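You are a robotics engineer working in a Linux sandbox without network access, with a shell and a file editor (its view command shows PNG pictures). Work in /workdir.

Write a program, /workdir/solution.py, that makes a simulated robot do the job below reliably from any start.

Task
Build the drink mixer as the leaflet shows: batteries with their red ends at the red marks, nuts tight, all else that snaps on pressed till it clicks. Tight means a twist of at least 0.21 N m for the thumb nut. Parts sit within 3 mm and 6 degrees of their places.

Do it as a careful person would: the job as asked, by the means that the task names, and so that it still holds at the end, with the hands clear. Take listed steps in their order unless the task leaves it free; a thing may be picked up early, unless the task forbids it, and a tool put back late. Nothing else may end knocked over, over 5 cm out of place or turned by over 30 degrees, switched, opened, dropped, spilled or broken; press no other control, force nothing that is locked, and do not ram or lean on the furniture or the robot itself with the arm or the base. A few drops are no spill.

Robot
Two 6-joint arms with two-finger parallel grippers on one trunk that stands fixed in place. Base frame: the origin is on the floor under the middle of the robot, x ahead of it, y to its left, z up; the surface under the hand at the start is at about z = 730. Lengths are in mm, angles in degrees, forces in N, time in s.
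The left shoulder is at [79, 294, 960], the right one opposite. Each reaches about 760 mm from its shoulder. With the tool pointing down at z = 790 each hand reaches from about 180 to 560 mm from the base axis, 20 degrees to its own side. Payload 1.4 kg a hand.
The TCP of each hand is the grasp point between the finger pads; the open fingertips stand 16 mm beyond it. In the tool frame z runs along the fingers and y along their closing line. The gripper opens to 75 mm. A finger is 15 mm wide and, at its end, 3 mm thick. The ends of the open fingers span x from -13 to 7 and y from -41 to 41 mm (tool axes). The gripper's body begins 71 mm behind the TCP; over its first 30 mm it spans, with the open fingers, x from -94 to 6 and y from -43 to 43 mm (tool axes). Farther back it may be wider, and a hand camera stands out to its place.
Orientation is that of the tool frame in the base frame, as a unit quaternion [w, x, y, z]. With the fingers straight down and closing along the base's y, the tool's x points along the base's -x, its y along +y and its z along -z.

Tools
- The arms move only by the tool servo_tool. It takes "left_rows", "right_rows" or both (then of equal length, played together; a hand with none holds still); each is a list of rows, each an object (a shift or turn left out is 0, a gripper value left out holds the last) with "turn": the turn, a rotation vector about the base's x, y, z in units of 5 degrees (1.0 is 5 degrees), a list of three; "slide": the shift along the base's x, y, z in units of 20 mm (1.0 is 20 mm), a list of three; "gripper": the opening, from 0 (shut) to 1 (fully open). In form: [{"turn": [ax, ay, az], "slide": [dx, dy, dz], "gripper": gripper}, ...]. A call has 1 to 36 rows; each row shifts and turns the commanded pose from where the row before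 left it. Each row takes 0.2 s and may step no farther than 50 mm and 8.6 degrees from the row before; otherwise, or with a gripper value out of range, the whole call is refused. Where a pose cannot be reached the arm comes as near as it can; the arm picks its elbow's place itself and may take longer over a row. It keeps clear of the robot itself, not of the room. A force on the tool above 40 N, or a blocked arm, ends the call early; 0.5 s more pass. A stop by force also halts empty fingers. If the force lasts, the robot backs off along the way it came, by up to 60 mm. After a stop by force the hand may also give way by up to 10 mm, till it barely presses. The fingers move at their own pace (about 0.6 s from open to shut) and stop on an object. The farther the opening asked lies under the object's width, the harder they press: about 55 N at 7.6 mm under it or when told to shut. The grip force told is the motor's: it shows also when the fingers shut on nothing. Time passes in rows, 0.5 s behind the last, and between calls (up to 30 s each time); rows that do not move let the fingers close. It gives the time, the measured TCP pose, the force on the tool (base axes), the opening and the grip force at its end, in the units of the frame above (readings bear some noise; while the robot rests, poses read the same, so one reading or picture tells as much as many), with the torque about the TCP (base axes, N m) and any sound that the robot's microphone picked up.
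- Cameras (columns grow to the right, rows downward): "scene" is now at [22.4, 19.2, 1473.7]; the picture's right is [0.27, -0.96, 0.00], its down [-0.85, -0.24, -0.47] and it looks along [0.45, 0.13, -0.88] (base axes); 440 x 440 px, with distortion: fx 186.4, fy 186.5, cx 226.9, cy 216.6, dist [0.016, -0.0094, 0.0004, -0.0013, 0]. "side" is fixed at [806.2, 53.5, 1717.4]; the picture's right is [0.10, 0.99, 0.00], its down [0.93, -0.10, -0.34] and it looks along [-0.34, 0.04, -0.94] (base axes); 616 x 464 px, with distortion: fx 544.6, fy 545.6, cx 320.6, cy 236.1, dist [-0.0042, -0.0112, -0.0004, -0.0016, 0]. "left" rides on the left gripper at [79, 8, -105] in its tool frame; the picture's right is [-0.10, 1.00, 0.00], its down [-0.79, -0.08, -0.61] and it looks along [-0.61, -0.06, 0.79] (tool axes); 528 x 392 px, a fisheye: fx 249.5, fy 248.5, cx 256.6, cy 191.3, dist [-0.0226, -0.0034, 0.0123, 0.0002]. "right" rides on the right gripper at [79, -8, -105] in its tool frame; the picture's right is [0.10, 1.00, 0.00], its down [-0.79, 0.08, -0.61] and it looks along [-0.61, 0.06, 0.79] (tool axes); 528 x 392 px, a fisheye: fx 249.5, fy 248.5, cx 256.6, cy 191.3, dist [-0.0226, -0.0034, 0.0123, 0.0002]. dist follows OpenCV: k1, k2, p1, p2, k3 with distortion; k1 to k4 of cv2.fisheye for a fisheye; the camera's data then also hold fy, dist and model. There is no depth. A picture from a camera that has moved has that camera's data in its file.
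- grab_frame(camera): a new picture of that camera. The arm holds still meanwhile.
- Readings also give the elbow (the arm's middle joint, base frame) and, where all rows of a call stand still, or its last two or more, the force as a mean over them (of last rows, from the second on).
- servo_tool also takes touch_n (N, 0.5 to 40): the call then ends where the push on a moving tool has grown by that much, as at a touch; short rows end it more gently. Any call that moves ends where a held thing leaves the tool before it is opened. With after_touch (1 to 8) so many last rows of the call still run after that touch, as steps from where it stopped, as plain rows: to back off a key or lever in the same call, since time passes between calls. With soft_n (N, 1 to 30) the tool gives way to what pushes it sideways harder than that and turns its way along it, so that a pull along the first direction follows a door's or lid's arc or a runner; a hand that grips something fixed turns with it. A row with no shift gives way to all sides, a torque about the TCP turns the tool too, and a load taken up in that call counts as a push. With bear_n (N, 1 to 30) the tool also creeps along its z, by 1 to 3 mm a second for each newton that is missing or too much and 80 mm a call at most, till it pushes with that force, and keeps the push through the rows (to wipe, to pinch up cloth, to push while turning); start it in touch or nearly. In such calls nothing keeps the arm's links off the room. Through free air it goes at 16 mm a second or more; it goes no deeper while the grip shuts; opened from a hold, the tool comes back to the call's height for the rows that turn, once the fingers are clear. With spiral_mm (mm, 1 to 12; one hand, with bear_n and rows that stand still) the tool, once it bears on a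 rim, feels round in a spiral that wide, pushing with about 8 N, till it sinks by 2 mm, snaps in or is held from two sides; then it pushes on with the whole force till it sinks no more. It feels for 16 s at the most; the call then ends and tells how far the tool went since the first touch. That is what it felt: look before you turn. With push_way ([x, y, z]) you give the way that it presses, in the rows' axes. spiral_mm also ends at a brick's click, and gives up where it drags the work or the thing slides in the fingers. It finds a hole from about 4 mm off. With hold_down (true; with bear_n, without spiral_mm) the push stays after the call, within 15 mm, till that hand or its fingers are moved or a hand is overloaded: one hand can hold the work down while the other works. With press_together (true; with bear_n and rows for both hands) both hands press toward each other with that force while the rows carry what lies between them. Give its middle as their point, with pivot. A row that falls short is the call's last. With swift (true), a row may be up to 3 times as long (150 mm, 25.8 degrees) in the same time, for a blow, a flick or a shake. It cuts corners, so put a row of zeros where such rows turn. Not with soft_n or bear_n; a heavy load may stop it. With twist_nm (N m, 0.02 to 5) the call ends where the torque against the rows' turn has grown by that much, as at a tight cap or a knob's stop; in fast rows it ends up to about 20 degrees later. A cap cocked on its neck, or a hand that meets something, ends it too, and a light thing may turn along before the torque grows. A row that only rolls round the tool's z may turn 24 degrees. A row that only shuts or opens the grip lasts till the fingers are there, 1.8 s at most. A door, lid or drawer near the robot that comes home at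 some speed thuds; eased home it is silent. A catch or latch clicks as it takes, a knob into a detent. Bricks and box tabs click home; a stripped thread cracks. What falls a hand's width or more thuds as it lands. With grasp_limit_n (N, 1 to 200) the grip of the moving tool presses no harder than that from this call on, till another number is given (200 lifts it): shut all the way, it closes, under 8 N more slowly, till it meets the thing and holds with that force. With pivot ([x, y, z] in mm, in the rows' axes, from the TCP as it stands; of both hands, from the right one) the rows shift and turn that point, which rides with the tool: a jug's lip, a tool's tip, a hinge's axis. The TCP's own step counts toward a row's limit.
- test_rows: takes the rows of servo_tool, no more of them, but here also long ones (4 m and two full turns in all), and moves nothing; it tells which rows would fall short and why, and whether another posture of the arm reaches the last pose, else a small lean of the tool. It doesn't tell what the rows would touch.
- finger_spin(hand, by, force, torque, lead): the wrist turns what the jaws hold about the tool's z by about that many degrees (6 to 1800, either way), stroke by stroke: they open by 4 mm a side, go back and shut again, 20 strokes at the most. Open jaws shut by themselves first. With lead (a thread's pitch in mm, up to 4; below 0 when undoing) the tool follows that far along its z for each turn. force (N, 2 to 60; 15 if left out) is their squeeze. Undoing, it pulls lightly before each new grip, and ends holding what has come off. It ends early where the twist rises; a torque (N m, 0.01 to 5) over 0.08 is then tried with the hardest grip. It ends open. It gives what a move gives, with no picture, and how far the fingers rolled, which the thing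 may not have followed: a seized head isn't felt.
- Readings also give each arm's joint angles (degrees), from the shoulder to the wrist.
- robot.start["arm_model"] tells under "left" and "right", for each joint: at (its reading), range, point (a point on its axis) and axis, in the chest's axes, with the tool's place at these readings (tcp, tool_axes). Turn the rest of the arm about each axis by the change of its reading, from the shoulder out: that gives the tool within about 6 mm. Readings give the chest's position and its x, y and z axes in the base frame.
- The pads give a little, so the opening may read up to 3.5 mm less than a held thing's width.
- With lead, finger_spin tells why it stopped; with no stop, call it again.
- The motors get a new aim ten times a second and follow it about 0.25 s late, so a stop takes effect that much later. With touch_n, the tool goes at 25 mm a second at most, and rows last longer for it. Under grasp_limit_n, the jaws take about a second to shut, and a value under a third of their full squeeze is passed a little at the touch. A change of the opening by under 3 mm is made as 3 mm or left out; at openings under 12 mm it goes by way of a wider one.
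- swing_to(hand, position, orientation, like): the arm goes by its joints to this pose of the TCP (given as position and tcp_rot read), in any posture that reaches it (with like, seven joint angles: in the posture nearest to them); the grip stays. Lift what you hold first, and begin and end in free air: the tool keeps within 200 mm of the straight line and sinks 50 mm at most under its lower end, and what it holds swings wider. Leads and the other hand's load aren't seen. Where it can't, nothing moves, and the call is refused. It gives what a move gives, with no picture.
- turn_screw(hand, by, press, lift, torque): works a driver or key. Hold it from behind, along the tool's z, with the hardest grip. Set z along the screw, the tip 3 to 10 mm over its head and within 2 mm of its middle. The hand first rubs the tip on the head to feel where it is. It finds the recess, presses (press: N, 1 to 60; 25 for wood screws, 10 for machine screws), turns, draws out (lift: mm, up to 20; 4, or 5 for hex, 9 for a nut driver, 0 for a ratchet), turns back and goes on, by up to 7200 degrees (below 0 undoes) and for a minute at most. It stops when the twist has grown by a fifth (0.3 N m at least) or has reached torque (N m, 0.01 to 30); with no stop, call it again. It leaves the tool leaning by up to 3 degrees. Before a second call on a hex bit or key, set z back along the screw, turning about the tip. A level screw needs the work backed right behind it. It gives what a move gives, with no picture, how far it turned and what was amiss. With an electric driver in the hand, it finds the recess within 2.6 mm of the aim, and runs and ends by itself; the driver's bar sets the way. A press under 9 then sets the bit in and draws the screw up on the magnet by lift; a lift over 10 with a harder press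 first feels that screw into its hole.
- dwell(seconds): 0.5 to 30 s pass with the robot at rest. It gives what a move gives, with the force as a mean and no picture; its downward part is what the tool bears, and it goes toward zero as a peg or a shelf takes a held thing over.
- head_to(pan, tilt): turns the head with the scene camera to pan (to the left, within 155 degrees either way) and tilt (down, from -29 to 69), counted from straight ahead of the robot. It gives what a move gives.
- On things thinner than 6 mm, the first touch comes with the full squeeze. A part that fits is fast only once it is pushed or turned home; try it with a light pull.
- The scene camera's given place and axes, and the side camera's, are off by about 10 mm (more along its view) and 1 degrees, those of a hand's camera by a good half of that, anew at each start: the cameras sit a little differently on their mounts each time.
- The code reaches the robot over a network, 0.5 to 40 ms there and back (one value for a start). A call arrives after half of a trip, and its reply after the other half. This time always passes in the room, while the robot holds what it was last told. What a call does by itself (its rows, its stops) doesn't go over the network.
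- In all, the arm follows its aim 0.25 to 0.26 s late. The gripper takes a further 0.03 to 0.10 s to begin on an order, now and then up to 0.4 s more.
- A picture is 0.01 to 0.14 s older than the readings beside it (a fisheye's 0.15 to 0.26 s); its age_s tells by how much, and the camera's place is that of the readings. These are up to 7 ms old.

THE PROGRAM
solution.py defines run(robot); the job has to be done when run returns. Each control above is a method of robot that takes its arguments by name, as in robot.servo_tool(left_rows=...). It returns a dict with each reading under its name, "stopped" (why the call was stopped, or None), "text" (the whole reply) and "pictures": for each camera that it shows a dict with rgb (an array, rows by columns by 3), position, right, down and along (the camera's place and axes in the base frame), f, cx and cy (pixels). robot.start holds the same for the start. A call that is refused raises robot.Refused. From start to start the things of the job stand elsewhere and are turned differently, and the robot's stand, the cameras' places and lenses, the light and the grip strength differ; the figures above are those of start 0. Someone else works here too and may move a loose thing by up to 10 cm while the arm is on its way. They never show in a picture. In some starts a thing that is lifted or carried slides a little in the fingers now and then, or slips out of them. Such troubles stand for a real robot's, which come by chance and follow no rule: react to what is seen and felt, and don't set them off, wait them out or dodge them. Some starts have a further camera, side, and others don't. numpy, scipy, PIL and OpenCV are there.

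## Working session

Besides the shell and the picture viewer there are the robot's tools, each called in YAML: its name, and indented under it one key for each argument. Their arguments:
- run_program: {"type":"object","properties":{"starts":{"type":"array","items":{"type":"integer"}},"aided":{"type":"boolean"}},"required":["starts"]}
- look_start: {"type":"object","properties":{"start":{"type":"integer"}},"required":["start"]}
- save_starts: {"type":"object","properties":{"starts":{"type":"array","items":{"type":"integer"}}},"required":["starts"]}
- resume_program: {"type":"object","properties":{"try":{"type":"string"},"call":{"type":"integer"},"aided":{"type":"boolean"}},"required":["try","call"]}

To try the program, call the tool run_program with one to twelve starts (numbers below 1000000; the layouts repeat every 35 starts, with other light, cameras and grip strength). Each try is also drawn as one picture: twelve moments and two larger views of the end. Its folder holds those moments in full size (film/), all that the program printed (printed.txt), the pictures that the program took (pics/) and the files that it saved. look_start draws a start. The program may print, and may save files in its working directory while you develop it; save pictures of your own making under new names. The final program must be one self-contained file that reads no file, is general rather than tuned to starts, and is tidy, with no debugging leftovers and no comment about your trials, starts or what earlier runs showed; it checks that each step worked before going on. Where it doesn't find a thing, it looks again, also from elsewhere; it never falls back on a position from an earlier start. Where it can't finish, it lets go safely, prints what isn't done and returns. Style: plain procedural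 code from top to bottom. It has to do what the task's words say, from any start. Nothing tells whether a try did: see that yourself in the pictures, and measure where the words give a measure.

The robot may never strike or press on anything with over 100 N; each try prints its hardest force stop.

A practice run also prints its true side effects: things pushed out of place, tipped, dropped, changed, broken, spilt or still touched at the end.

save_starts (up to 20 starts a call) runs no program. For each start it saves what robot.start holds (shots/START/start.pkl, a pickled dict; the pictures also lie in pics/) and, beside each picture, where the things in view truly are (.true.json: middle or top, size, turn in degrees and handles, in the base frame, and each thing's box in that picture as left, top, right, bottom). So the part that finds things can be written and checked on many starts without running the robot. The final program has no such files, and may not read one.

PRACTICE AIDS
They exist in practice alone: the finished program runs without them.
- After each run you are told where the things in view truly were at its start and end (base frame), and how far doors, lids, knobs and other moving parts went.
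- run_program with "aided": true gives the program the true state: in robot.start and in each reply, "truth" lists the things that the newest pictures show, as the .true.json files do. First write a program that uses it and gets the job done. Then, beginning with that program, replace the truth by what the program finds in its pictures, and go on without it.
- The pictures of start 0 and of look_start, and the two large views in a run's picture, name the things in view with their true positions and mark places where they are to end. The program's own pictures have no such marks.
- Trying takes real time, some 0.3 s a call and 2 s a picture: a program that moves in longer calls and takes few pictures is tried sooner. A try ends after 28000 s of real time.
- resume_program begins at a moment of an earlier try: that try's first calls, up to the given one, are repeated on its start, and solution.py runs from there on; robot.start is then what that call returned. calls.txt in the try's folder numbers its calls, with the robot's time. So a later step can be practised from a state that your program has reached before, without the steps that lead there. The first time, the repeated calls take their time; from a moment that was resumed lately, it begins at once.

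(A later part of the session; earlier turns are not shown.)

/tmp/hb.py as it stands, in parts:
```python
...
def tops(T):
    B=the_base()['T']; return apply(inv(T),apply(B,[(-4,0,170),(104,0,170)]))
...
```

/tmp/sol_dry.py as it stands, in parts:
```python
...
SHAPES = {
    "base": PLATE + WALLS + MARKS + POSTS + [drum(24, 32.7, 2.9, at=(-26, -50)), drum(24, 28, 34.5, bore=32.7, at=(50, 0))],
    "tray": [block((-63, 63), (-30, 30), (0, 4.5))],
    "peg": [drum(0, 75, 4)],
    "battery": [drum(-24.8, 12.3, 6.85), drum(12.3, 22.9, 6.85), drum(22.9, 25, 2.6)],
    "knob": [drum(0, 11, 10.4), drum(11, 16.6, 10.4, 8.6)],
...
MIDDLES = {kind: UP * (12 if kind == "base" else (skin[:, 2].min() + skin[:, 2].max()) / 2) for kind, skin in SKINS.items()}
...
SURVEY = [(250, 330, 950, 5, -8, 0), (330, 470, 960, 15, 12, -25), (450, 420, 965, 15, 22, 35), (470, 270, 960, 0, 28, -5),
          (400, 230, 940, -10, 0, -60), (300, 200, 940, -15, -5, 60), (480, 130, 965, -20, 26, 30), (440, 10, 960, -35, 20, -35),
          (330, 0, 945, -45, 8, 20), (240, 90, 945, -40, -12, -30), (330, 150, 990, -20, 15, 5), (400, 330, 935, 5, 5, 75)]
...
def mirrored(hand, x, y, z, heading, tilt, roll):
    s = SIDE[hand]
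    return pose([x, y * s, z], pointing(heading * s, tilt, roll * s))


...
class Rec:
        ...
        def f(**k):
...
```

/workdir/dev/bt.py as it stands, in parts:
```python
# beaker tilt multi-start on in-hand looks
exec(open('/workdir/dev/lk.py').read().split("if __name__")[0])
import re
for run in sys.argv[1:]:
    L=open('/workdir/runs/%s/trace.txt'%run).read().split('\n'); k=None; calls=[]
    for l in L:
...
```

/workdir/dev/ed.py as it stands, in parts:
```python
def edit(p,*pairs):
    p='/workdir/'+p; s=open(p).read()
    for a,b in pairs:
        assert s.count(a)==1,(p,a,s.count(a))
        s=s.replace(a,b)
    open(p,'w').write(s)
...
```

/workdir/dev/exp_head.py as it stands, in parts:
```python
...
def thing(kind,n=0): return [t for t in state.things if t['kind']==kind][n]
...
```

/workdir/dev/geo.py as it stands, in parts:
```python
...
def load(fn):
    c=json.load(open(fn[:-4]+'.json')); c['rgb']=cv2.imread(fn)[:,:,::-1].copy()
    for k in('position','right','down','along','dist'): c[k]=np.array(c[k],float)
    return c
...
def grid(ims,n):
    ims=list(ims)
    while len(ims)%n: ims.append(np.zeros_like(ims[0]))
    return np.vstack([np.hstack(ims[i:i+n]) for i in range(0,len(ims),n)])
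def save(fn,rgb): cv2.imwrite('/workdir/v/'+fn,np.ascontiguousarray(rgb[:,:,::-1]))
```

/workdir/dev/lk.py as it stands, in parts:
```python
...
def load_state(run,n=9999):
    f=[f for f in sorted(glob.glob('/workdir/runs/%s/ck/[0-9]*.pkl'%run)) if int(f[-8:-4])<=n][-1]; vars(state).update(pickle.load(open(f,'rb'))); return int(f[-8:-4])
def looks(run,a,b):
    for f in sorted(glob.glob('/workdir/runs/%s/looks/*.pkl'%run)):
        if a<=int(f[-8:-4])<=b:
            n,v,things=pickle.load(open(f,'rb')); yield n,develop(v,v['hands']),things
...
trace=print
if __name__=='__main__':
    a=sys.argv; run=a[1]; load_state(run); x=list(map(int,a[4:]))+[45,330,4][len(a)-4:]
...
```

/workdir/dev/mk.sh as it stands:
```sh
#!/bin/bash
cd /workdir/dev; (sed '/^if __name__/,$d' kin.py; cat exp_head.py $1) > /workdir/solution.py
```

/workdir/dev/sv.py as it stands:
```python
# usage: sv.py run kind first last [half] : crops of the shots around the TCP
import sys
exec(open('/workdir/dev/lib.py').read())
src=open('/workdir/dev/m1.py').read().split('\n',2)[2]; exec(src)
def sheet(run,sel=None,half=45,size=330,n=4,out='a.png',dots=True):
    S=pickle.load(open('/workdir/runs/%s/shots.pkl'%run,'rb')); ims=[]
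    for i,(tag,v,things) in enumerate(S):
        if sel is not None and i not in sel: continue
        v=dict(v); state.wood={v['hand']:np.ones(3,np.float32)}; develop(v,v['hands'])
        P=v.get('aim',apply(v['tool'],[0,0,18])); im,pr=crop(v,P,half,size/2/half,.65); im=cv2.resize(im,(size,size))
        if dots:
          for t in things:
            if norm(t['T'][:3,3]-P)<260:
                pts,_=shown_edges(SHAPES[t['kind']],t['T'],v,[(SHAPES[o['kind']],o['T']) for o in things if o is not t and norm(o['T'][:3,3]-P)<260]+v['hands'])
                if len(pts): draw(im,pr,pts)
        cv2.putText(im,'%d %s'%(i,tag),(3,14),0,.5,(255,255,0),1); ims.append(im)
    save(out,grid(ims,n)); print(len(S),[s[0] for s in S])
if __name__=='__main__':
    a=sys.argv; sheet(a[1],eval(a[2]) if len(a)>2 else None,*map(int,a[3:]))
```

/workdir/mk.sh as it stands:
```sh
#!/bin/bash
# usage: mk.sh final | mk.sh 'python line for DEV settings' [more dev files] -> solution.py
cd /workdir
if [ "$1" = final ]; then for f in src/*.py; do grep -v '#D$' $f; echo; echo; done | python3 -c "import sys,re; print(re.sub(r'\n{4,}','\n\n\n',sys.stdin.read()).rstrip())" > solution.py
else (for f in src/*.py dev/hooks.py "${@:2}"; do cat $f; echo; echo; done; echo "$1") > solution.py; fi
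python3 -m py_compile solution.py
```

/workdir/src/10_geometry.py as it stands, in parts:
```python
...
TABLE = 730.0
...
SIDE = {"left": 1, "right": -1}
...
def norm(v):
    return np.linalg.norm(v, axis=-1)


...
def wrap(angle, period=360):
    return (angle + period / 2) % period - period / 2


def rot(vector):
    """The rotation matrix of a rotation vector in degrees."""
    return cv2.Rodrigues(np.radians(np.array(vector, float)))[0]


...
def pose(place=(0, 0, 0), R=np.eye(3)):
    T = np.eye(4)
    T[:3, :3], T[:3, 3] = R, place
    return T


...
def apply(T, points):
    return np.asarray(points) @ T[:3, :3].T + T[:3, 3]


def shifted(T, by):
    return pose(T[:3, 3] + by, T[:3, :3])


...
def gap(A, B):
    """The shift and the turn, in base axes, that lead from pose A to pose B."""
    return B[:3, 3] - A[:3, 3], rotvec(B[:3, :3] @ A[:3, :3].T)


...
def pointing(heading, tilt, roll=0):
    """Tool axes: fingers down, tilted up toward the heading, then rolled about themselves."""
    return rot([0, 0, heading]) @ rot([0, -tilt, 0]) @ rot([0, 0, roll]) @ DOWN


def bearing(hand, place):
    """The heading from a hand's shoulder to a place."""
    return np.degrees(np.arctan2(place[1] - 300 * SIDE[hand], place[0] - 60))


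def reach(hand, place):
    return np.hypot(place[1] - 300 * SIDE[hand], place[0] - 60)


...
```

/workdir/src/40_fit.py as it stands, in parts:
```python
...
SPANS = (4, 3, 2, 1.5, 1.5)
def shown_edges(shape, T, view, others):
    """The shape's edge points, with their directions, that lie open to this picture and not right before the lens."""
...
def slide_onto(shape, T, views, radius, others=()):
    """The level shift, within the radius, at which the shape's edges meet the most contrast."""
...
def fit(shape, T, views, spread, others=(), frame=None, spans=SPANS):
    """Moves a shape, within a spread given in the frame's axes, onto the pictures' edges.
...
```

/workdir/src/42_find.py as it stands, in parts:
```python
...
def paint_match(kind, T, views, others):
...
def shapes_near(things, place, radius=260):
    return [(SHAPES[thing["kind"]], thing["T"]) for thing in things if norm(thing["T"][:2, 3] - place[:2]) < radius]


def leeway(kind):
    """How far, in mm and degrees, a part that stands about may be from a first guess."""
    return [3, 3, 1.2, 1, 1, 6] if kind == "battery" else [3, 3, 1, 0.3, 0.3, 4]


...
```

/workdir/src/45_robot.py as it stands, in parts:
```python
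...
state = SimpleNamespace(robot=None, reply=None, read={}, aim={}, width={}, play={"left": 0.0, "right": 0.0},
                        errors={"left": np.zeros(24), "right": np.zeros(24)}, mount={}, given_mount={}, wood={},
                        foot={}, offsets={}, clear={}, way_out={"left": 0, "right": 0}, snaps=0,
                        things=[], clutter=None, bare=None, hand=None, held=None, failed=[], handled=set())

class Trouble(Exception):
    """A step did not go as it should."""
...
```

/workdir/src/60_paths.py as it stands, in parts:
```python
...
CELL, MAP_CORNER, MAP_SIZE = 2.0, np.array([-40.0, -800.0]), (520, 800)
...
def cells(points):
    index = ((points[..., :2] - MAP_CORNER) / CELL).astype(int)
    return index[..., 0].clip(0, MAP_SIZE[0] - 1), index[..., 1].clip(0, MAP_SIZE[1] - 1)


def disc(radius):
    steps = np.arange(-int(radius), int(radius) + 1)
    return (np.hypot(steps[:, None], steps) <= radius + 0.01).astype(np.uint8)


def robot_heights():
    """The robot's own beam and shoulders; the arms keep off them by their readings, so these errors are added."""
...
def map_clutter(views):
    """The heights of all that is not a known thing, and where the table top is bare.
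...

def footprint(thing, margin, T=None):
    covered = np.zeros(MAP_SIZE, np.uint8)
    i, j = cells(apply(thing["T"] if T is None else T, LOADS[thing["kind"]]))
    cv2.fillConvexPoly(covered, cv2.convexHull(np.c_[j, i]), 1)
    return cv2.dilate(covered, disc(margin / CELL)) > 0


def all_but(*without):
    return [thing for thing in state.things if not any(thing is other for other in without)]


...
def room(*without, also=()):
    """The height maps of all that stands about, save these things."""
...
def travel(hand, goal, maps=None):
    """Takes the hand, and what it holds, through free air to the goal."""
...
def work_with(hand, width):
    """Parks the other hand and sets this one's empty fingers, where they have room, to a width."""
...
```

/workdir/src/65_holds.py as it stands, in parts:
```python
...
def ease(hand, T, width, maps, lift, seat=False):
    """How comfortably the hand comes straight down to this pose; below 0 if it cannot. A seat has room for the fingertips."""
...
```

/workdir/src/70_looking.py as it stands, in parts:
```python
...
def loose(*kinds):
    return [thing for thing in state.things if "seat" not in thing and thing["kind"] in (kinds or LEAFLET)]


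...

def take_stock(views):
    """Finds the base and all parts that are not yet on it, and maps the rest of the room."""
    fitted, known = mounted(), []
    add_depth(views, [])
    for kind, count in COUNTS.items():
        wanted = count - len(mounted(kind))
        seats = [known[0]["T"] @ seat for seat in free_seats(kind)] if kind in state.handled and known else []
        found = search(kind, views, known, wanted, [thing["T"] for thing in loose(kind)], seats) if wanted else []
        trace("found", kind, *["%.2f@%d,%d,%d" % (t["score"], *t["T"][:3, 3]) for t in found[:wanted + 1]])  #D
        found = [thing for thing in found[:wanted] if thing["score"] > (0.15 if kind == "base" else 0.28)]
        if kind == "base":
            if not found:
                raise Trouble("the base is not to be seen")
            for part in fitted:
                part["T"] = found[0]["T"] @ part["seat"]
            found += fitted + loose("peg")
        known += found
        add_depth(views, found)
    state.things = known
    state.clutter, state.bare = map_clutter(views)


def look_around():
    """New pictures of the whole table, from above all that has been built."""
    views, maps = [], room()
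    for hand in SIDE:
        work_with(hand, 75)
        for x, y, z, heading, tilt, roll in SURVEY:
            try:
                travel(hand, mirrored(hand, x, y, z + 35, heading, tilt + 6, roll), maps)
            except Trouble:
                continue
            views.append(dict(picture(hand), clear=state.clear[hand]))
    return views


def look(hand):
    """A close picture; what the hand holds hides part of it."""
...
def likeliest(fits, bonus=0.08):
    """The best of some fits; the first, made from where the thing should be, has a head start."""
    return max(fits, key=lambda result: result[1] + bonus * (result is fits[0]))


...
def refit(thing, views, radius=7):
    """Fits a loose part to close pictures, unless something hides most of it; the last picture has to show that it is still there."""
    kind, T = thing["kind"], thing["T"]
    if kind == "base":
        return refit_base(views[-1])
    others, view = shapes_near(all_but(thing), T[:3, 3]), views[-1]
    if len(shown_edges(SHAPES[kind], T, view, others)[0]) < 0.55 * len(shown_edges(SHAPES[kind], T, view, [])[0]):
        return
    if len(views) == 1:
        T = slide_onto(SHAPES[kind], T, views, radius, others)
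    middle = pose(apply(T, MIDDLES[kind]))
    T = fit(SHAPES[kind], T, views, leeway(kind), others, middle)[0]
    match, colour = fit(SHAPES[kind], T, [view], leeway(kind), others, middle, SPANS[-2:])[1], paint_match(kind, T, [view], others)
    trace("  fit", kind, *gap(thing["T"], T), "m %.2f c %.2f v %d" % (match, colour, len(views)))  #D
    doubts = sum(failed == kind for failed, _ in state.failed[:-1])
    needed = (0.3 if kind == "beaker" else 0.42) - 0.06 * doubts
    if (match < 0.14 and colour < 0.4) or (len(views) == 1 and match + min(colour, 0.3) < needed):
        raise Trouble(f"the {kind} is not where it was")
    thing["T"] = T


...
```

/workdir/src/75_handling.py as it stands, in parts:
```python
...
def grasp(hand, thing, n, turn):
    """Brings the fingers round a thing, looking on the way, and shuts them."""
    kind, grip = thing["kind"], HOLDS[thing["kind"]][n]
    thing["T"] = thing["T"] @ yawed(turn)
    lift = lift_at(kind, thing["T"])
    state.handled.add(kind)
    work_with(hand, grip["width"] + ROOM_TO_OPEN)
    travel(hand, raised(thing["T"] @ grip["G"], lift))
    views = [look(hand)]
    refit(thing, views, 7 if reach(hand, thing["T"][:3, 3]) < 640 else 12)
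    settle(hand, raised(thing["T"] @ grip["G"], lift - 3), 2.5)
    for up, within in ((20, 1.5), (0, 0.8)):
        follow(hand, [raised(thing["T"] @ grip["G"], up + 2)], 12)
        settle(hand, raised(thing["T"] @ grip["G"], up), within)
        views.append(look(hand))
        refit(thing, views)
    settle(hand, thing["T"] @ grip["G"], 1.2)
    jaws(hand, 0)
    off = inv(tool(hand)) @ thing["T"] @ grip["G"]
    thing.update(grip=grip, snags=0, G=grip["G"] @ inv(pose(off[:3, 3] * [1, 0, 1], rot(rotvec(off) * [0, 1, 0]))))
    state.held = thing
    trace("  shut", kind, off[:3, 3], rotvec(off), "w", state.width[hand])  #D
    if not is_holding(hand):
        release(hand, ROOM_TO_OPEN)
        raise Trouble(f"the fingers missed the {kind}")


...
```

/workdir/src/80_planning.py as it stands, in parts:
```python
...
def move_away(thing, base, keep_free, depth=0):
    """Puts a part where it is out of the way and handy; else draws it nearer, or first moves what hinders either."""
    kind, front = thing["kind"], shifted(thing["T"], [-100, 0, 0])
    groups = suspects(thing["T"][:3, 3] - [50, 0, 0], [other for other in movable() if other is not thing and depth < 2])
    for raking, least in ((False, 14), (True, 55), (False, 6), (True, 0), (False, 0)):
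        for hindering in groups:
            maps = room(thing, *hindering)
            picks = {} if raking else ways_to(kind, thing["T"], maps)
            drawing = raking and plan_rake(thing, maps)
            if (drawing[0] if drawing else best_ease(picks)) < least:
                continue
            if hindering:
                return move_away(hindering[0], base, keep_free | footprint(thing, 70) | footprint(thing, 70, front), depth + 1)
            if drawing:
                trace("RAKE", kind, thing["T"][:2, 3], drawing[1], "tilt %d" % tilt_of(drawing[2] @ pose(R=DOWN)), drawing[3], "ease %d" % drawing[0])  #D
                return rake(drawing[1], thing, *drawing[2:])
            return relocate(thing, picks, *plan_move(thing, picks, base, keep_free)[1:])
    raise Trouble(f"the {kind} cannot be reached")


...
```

```bash
cd /workdir && cat > /tmp/e1.py <<'E'
exec(open('dev/ed.py').read())
edit('src/70_looking.py',
('''    others, view = shapes_near(all_but(thing), T[:3, 3]), views[-1]
    if len(shown_edges(SHAPES[kind], T, view, others)[0]) < 0.55 * len(shown_edges(SHAPES[kind], T, view, [])[0]):
        return
    if len(views) == 1:
        T = slide_onto(SHAPES[kind], T, views, radius, others)
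    middle = pose(apply(T, MIDDLES[kind]))
    T = fit(SHAPES[kind], T, views, leeway(kind), others, middle)[0]
    match, colour = fit(SHAPES[kind], T, [view], leeway(kind), others, middle, SPANS[-2:])[1], paint_match(kind, T, [view], others)
    trace("  fit", kind, *gap(thing["T"], T), "m %.2f c %.2f v %d" % (match, colour, len(views)))  #D
    doubts = sum(failed == kind for failed, _ in state.failed[:-1])
    needed = (0.3 if kind == "beaker" else 0.42) - 0.06 * doubts
    if (match < 0.14 and colour < 0.4) or (len(views) == 1 and match + min(colour, 0.3) < needed):
        raise Trouble(f"the {kind} is not where it was")
''','''    shape, others, view, fits = SHAPES[kind], shapes_near(all_but(thing), T[:3, 3]), views[-1], []
    if len(shown_edges(shape, T, view, others)[0]) < 0.55 * len(shown_edges(shape, T, view, [])[0]):
        return
    for start in (T, slide_onto(shape, T, views, radius, others)):
        middle = pose(apply(start, MIDDLES[kind]))
        placed = fit(shape, start, views, leeway(kind), others, middle)[0]
        fits.append((placed, fit(shape, placed, [view], leeway(kind), others, middle, SPANS[-2:])[1]))
    T, match = likeliest(fits, 0.12 * (len(views) > 1))
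    colour, trust = paint_match(kind, T, [view], others), 0.6 ** times_at(state.missed, thing["T"][:3, 3])
    trace("  fit", kind, *gap(thing["T"], T), "m %.2f c %.2f v %d" % (match, colour, len(views)), "(%.2f %.2f)" % (fits[0][1], fits[1][1]))  #D
    needed = (0.3 if kind == "beaker" else 0.42) * (len(views) == 1)
    if (match < 0.14 * trust and colour < 0.4) or match + np.clip(colour, 0, 0.3) < needed * trust:
        state.missed.append(thing["T"][:3, 3])
        raise Trouble(f"the {kind} is not where it was")
'''),
('''    """Fits a loose part to close pictures, unless something hides most of it; the last picture has to show that it is still there."""
''','''    """Fits a loose part to close pictures, unless something hides most of it. The last picture has to show that it is
    still there; less is asked where it was missed before and then found again."""
'''),
('''def take_stock(views):''','''def times_at(places, place):
    return sum(norm(other[:2] - place[:2]) < 25 for other in places)


def take_stock(views):'''),
('''    state.clutter, state.bare = map_clutter(views)

''','''    state.clutter, state.bare = map_clutter(views)
    for n, place in enumerate(state.cramped):
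        if times_at(state.cramped[:n], place):
            trim_clutter(place)


def close_ups(place, maps):
    """Hands and poses, in a ring high over a place, from which it is seen past the fingers."""
    hand = min(SIDE, key=lambda hand: reach(hand, place))
    for around in range(0, 360, 60):
        spot = np.r_[place[:2], 950] + 160 * rot([0, 0, around])[:, 0]
        heading = bearing(hand, spot)
        poses = [pose(spot, pointing(heading, tilt, wrap(around - heading - 90, 180))) for tilt in (0, 15, 30)]
        best = max(poses, key=lambda T: ease(hand, T, 75, maps, 0))
        if ease(hand, best, 75, maps, 0) > 30 and reach(hand, spot) > 170:
            yield hand, best

'''),
('''    """New pictures of the whole table, from above all that has been built."""
    views, maps = [], room()
    for hand in SIDE:
        work_with(hand, 75)
        for x, y, z, heading, tilt, roll in SURVEY:
            try:
                travel(hand, mirrored(hand, x, y, z + 35, heading, tilt + 6, roll), maps)
            except Trouble:
''','''    """New pictures of the whole table, from above all that has been built, and more of them round the part last worked on."""
    views, maps = [], room()
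    extra = list(close_ups(state.focus["T"][:3, 3], maps)) if state.focus else []
    for hand in SIDE:
        work_with(hand, 75)
        poses = [mirrored(hand, x, y, z + 35, heading, tilt + 6, roll) for x, y, z, heading, tilt, roll in SURVEY]
        for T in poses + [T for owner, T in extra if owner == hand]:
            try:
                travel(hand, T, maps)
            except Trouble:
'''))
edit('src/45_robot.py',('''hand=None, held=None, failed=[], handled=set())''','''hand=None, held=None, focus=None,
                        failed=[], missed=[], cramped=[], handled=set())'''))
edit('src/60_paths.py',('''def footprint(''','''def trim_clutter(place):
    """The map errs on the safe side; round this place a little is taken off its sides and tops."""
    x, y = MAP_CORNER[:, None, None] + CELL * np.indices(MAP_SIZE)
    trimmed = np.maximum(TABLE + 0.85 * (cv2.erode(state.clutter, disc(2)) - TABLE), robot_heights())
    state.clutter = np.where(np.hypot(x - place[0], y - place[1]) < 120, trimmed, state.clutter)


def footprint('''))
edit('src/75_handling.py',('''    state.handled.add(kind)
''','''    state.handled.add(kind)
    state.focus = thing
'''))
edit('src/80_planning.py',('''    kind, front = thing["kind"], shifted(thing["T"], [-100, 0, 0])
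''','''    kind, front, state.focus = thing["kind"], shifted(thing["T"], [-100, 0, 0]), thing
'''),('''    raise Trouble(f"the {kind} cannot be reached")''','''    state.cramped.append(thing["T"][:3, 3])
    raise Trouble(f"the {kind} cannot be reached")'''))
E
python /tmp/e1.py; cat dev/lib.py; cat > /tmp/reg.py <<'E'
exec(open('/workdir/dev/lk.py').read().split("if __name__")[0])
import re
out=[]
def trace(*a): out.append(a)
for run in sys.argv[1:]:
    L=[l.split() for l in open('/workdir/runs/%s/trace.txt'%run)]
    seq=[]; prev=None; cnt=0
    files=sorted(glob.glob('/workdir/runs/%s/looks/*.pkl'%run)); ns=[int(f[-8:-4]) for f in files]
    for l in open('/workdir/runs/%s/trace.txt'%run):
        m=re.match(r'(\d+) +fit (\w+) \[(.*?)\] \[(.*?)\] m (\S+) c (\S+) v (\d)',l)
        if not m: continue
        n,kind,sh,tu,mm,v=int(m[1]),m[2],np.array(m[3].split(),float),np.array(m[4].split(),float),float(m[5]),int(m[7])
        if n not in ns: continue
        load_state(run,n); state.missed=[]
        k=ns.index(n); vs=[next(looks(run,x,x)) for x in ns[k-v+1:k+1]]
        state.things=vs[-1][2]; tip=apply(vs[-1][1]['tool'],[0,0,16])
        th=min((t for t in state.things if t['kind']==kind),key=lambda t:norm(t['T'][:2,3]-tip[:2]))
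        after=th['T']; th['T']=pose(after[:3,3]-sh,rot(-tu)@after[:3,:3])
        try: refit(th,[x[1] for x in vs],7 if norm(sh)<9 else 14)
        except Trouble: print(run,n,kind,'TROUBLE',mm,out[-1][4:]); continue
        d=apply(th['T'],MIDDLES[kind])-apply(after,MIDDLES[kind]); cnt+=1
        if norm(d)>1.0: print(run,n,kind,d,'old m',mm,out[-1][4:])
    print(run,cnt)
E
(python /tmp/reg.py 047_start351 047_start331 047_start333 047_start332 > /tmp/r1.txt 2>&1 &  python /tmp/reg.py 047_start334 047_start335 047_start336 047_start391 > /tmp/r2.txt 2>&1; wait); cat /tmp/r1.txt /tmp/r2.txt
```

```text
import os; os.environ['OMP_NUM_THREADS']='1'; os.environ['OPENBLAS_NUM_THREADS']='1'
import glob, pickle, time, json, sys
for _f in sorted(glob.glob('/workdir/src/*.py')): exec(compile(open(_f).read(),_f,'exec'))
np.set_printoptions(precision=2,suppress=True,linewidth=170)
def save(fn,rgb): cv2.imwrite('/workdir/v/'+fn,np.ascontiguousarray(np.clip(rgb,0,255).astype(np.uint8)[:,:,::-1]))
def grid(ims,n):
    ims=list(ims)
    while len(ims)%n: ims.append(np.zeros_like(ims[0]))
    return np.vstack([np.hstack(ims[i:i+n]) for i in range(0,len(ims),n)])
def q2R(q): return Rotation.from_quat([q[1],q[2],q[3],q[0]]).as_matrix()
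def cam_pose(c):
    U,_,V=np.linalg.svd(np.array([c['right'],c['down'],c['along']]).T); return pose(c['position'],U@V)
def raw_views(fn):
    L=pickle.load(open(fn,'rb')); out=[]; last=None
    for n,k,r in L:
        if 'left_position' in r: last=r
        if n=='grab_frame' and k['camera'] in SIDE:
            h=k['camera']; c=r['pictures'][h]
            out.append(dict(hand=h,rgb=c['rgb'],focal=np.array([c['f'],c['fy']]),centre=np.array([c['cx'],c['cy']]),dist=c['dist'],T=cam_pose(c),tcp=pose(last[h+'_position'],q2R(last[h+'_tcp_rot'])),width=last[h+'_gripper_width'],last=last))
    for h in SIDE:
        vs=[v for v in out if v['hand']==h]
        if not vs: continue
        M=[inv(v['tcp'])@v['T'] for v in vs]; m=M[0]@step_pose(np.mean([np.r_[(inv(M[0])@x)[:3,3],rotvec(inv(M[0])@x)] for x in M],0))
        for v in vs: v['mount']=m; v['read']=v['T']@inv(m)
    return out
047_start351 388 battery TROUBLE 0.14 ('m 0.06 c 0.00 v 1', '(0.05 0.06)')
047_start351 77
047_start331 739 dish TROUBLE 0.48 ('m 0.10 c 0.00 v 1', '(0.09 0.10)')
047_start331 79
047_start333 66
047_start332 610 beaker [-15.32  10.08  -0.89] old m 0.47 ('m 0.59 c 0.00 v 1', '(0.59 0.47)')
047_start332 685 beaker [-13.85   8.97  -0.66] old m 0.49 ('m 0.60 c 0.00 v 1', '(0.60 0.49)')
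047_start332 691 beaker [-7.72  8.39 -0.4 ] old m 0.08 ('m 0.57 c -0.09 v 2', '(0.09 0.57)')
047_start332 751 beaker [-12.59   8.34  -0.74] old m 0.5 ('m 0.61 c 0.00 v 1', '(0.61 0.50)')
047_start332 757 beaker [-3.79  7.67 -0.31] old m 0.09 ('m 0.38 c -0.00 v 2', '(0.08 0.38)')
047_start332 817 beaker [-12.75   8.28  -0.82] old m 0.49 ('m 0.58 c 0.00 v 1', '(0.58 0.49)')
047_start332 824 beaker [-3.44  7.59 -0.31] old m 0.11 ('m 0.38 c 0.00 v 2', '(0.11 0.38)')
047_start332 884 beaker [-4.14  1.25 -0.56] old m 0.44 ('m 0.47 c 0.00 v 1', '(0.47 0.45)')
047_start332 889 beaker [-6.12  1.79 -0.67] old m 0.16 ('m 0.39 c -0.16 v 2', '(0.15 0.39)')
047_start332 892 beaker [-5.27  1.62 -0.77] old m 0.13 ('m 0.41 c 0.19 v 3', '(0.13 0.41)')
047_start332 39
047_start334 1439 whisk [-0.66  1.36  0.73] old m 0.44 ('m 0.46 c 0.39 v 1', '(0.46 0.44)')
047_start334 74
047_start335 350 battery [1.09 2.56 0.14] old m 0.27 ('m 0.47 c 0.24 v 3', '(0.27 0.47)')
047_start335 423 battery TROUBLE 0.53 ('m 0.18 c -0.14 v 1', '(0.18 0.17)')
047_start335 436 battery TROUBLE 0.57 ('m 0.22 c -0.04 v 1', '(0.21 0.22)')
047_start335 71
047_start336 408 cover TROUBLE 0.24 ('m 0.17 c 0.21 v 1', '(0.12 0.17)')
047_start336 58
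047_start391 243 battery TROUBLE 0.02 ('m 0.02 c 0.00 v 2', '(0.02 0.02)')
047_start391 524 dish [ 1.19  2.18 -0.47] old m 0.17 ('m 0.45 c 0.56 v 2', '(0.17 0.45)')
047_start391 531 dish [ 1.24  2.25 -0.7 ] old m 0.2 ('m 0.40 c 0.42 v 3', '(0.20 0.40)')
047_start391 558 battery TROUBLE 0.47 ('m 0.11 c 0.09 v 1', '(0.08 0.11)')
047_start391 576 battery TROUBLE 0.5 ('m 0.18 c -0.02 v 1', '(0.09 0.18)')
047_start391 595 battery TROUBLE 0.4 ('m 0.10 c -0.12 v 1', '(0.10 0.10)')
047_start391 647 battery [-2.6   0.15  0.31] old m 0.29 ('m 0.34 c 0.66 v 1', '(0.16 0.34)')
047_start391 706 battery [-1.4   1.87 -0.2 ] old m 0.23 ('m 0.34 c 0.68 v 1', '(0.18 0.34)')
047_start391 764 battery [-1.92  2.25 -0.15] old m 0.25 ('m 0.30 c 0.56 v 1', '(0.19 0.30)')
047_start391 822 battery TROUBLE 0.32 ('m 0.08 c -0.29 v 1', '(0.07 0.08)')
047_start391 842 battery [-0.5  -0.86  0.41] old m 0.41 ('m 0.42 c 0.30 v 1', '(0.42 0.41)')
047_start391 69
```

```bash
cd /workdir && grep -B2 "^739 \|^423 \|^436 " runs/047_start331/trace.txt runs/047_start335/trace.txt | cut -c1-130 | head -12; ./mk.sh "DEV.most=4; DEV.resume='/workdir/runs/047_start330/ck/0351.pkl'; DEV.stop=lambda: len(mounted('battery'))==4"
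```

```text
runs/047_start331/trace.txt-734 CK 872s cpu 143s
runs/047_start331/trace.txt-734 RAKE dish [793.1 184.6] left tilt 52 [-84.  -32.3   0. ] ease 57
runs/047_start331/trace.txt:739   fit dish [-5.   0.2 -0.5] [-0.   0.1 -0. ] m 0.48 c 0.59 v 1
--
runs/047_start335/trace.txt-416 CK 712s cpu 155s
runs/047_start335/trace.txt-416 RAKE battery [715.  373.5] left tilt 52 [-39.7  -4.5   0. ] ease 71
runs/047_start335/trace.txt:423   fit battery [-3.4 -0.4 -0.9] [ 0.   0.1 -0.2] m 0.53 c 1.03 v 1
runs/047_start335/trace.txt-432   raked [-37.4  -5.1  -5.1] [ 0.2 -0.2 -0. ] [3.2, 0.1, 3.8]
runs/047_start335/trace.txt:436   fit battery [-18.1 -15.1  -0.5] [-0.  -0.   0.4] m 0.57 c 1.00 v 1
runs/047_start335/trace.txt:436 CK 722s cpu 157s
runs/047_start335/trace.txt:436 MOVE battery [667.8 363.3] to [510. 245.] ('left', 43) tilt 42 ease 32
```

resume_program:
  try: "047_start330"
  call: 351

```text
start 330: the program ran to its end; ended at 899 s after 203 calls; force stops 0; side effects: none; picture: runs/048_start330/film.png
truly, at the start (base frame, mm): mixer base middle [457.0, 71.0, 815.0], turned -91.0 degrees; drip dish middle [742.0, 353.0, 736.0], turned 134.0 degrees; steel beaker middle [546.0, 378.0, 775.0], turned -90.0 degrees; motor bridge middle [243.0, 56.0, 736.0], turned -146.0 degrees; post sleeve middle [425.0, -247.0, 795.0], turned -90.0 degrees; buffer ring middle [533.0, -123.0, 734.0], turned 102.0 degrees; post sleeve middle [475.0, -247.0, 795.0], turned -90.0 degrees; buffer ring middle [358.0, -186.0, 734.0], turned 29.0 degrees; whisk middle [678.0, -221.0, 786.0], turned 86.0 degrees; mixer battery middle [300.0, 397.0, 737.0], turned 66.0 degrees; mixer battery middle [550.0, 307.0, 737.0], turned 179.0 degrees; mixer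 battery middle [264.0, 303.0, 737.0], turned 8.0 degrees; mixer battery middle [307.0, 219.0, 737.0], turned 5.0 degrees; thumb nut middle [240.0, -261.0, 737.0], turned 68.0 degrees; thumb nut middle [382.0, -121.0, 737.0], turned 140.0 degrees; battery cover middle [436.0, 340.0, 740.0], turned -95.0 degrees
truly, at the end (base frame, mm): mixer base middle [457.0, 71.0, 815.0], turned -91.0 degrees; drip dish middle [742.0, 353.0, 736.0], turned 134.0 degrees; steel beaker middle [546.0, 378.0, 775.0], turned -90.0 degrees; motor bridge middle [243.0, 56.0, 736.0], turned -146.0 degrees; post sleeve middle [425.0, -247.0, 795.0], turned -90.0 degrees; buffer ring middle [533.0, -123.0, 734.0], turned 102.0 degrees; post sleeve middle [475.0, -247.0, 795.0], turned -90.0 degrees; buffer ring middle [358.0, -186.0, 734.0], turned 29.0 degrees; whisk middle [678.0, -221.0, 786.0], turned 86.0 degrees; mixer battery middle [445.0, 158.0, 761.0], turned -92.0 degrees; mixer battery middle [473.0, 157.0, 761.0], turned -92.0 degrees; mixer battery middle [417.0, 158.0, 761.0], turned -91.0 degrees; mixer battery middle [501.0, 157.0, 761.0], turned -91.0 degrees; thumb nut middle [240.0, -261.0, 737.0], turned 68.0 degrees; thumb nut middle [382.0, -121.0, 737.0], turned 140.0 degrees; battery cover middle [436.0, 340.0, 740.0], turned -95.0 degrees
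Trouble: the battery cannot be reached
Trouble: the battery cannot be reached
stopped for a look
```

```bash
cd /workdir && grep -v found runs/048_start330/trace.txt | cut -c1-140; grep "found battery" runs/048_start330/trace.txt; cat > /tmp/c330.py <<'E'
exec(open('/workdir/dev/lk.py').read().split("if __name__")[0])
run='048_start330'; ims=[]
for f in sorted(glob.glob('/workdir/runs/%s/ck/[0-9]*.pkl'%run))[:3]:
    load_state(run,int(f[-8:-4]))
    b=loose('battery')[0]
    i,j=cells(b['T'][:3,3]); H=state.clutter[i-60:i+60,j-60:j+60]
    im=cv2.applyColorMap(((H-730)*3).clip(0,255).astype(np.uint8),cv2.COLORMAP_JET)[:,:,::-1].copy()
    im[footprint(b,0)[i-60:i+60,j-60:j+60]]=255
    ims.append(cv2.resize(im[::-1,::-1],(300,300),interpolation=cv2.INTER_NEAREST)); print(H[40:100,40:100].max(), len(list(close_ups(b['T'][:3,3],room()))))
views=pickle.load(open(sorted(glob.glob('/workdir/runs/%s/ck/views*'%run))[0],'rb')); print(len(views))
for v in views[12:len(views)-12]:
    ims.append(cv2.resize(v['rgb'],(300,300)))
save('a.png',grid(ims,3))
E
python /tmp/c330.py
```

```text
351 CK 154s cpu 1s
351 TROUBLE the battery cannot be reached @ fit_next move_away
412 CK 217s cpu 24s
412 TROUBLE the battery cannot be reached @ fit_next move_away
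472 CK 276s cpu 46s
472 MOVE battery [231.3 445.2] to [265. 315.] ('left', 36) tilt 20 ease 26
476   fit battery [ 0.9 -0.5  0.3] [ 0.1 -0.3  0.4] m 0.67 c 0.93 v 1 (0.67 0.66)
481   fit battery [ 0.1 -0.  -0.2] [ 0.1 -0.2 -0.1] m 0.64 c 0.84 v 2 (0.64 0.64)
485   fit battery [0.  0.1 0.1] [ 0.1 -0.2  0.1] m 0.58 c 0.75 v 3 (0.58 0.58)
486   shut battery [-0.1  0.2 -0.3] [-0.2 -0.2 -0.2] w 49.1
487   in hand [-1.1  0.5 -0. ] [ 0.1 -0.   0.4] m 0.58
489   in hand [ 0.   0.  -0.2] [ 0.1  0.  -0. ] m 0.64 0.65 0.60 0.37
492   in hand [-0.1  0.1 -0.3] [ 0.3  0.  -0.1] m 0.68 0.67 0.58 0.48
505   fit battery [ 0.4 -0.6  0.2] [ 0.1 -0.  -0.5] m 0.69 c 0.91 v 1 (0.69 0.69)
505 CK 293s cpu 48s
505 JOB battery [263.3 314.3] [-86. -14.] ('left', 7) tilt 32 0 0 merit 39
509   fit battery [-0.5 -0.2  0.4] [ 0.1  0.  -0.3] m 0.53 c 0.57 v 1 (0.53 0.53)
514   fit battery [-0.  -0.  -0.1] [ 0.  -0.   0.1] m 0.53 c 0.44 v 2 (0.53 0.53)
520   fit battery [-0. -0. -0.] [-0.1  0.   0.1] m 0.43 c 0.28 v 3 (0.43 0.43)
521   shut battery [-0.5 -0.3 -0.1] [ 0.   0.2 -0.2] w 12.7
522   in hand [1.5 0.2 0.3] [ 0.   0.2 -0.2] m 0.45
524   in hand [-0.  -0.   0.3] [ 0.  -0.4 -0.2] m 0.59 0.26 0.20 0.20
527   in hand [-0.   0.1 -0.1] [-0.  -0.  -0.2] m 0.63 0.30 0.29 0.29
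527   base [-0.  -0.5 -0.3] [ 0.1 -0.1 -0. ] m 0.57
531   in hand [-0.  -0.1  0. ] [ 0.   0.3 -0.1] m 0.64 0.37 0.26 0.28
531   base [1.2 0.2 0.9] [ 0.  -0.1 -0. ] m 0.55
543   touch (0, 0) -9.0 [ 0.2 -1.4  7.5] [-0.4 -0.  -0.2] F[ 2.9  0.3 -1.3]
548   down 3.9 [ 0.5 -2.3  3.9] [-0.2 -0.3  0. ] F[-0.6  2.1  6.1]
549    ! heard: snap
549   press 9 [444.2 168.8 773.1] [-0.5, -0.9, 5.5]
554   base [-1.  -0.5 -0.5] [-0.   0.  -0.1] m 0.57
554   SITS battery [ 0.2 -0.1  0.3] [-0.  -0.3 -0.6] m 0.53 0.52 c 0.57
554 CK 318s cpu 51s
554 END 318s cpu 51s
412 found battery 0.67@231,445,737 0.03@444,159,762
472 found battery 0.68@231,445,736 0.03@442,159,761
810.0 4
810.0 4
798.0 4
28
```

View /workdir/v/a.png

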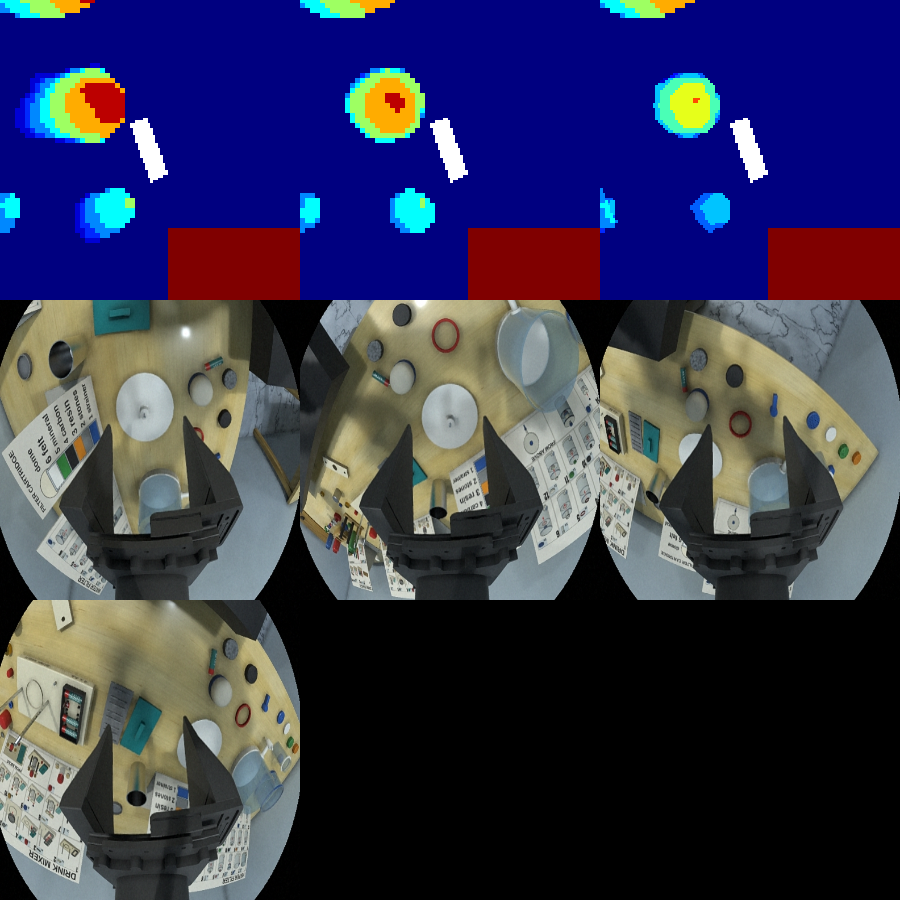

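```bash
cd /workdir && ./mk.sh "DEV.most=7"
```

```text
(no output)
```

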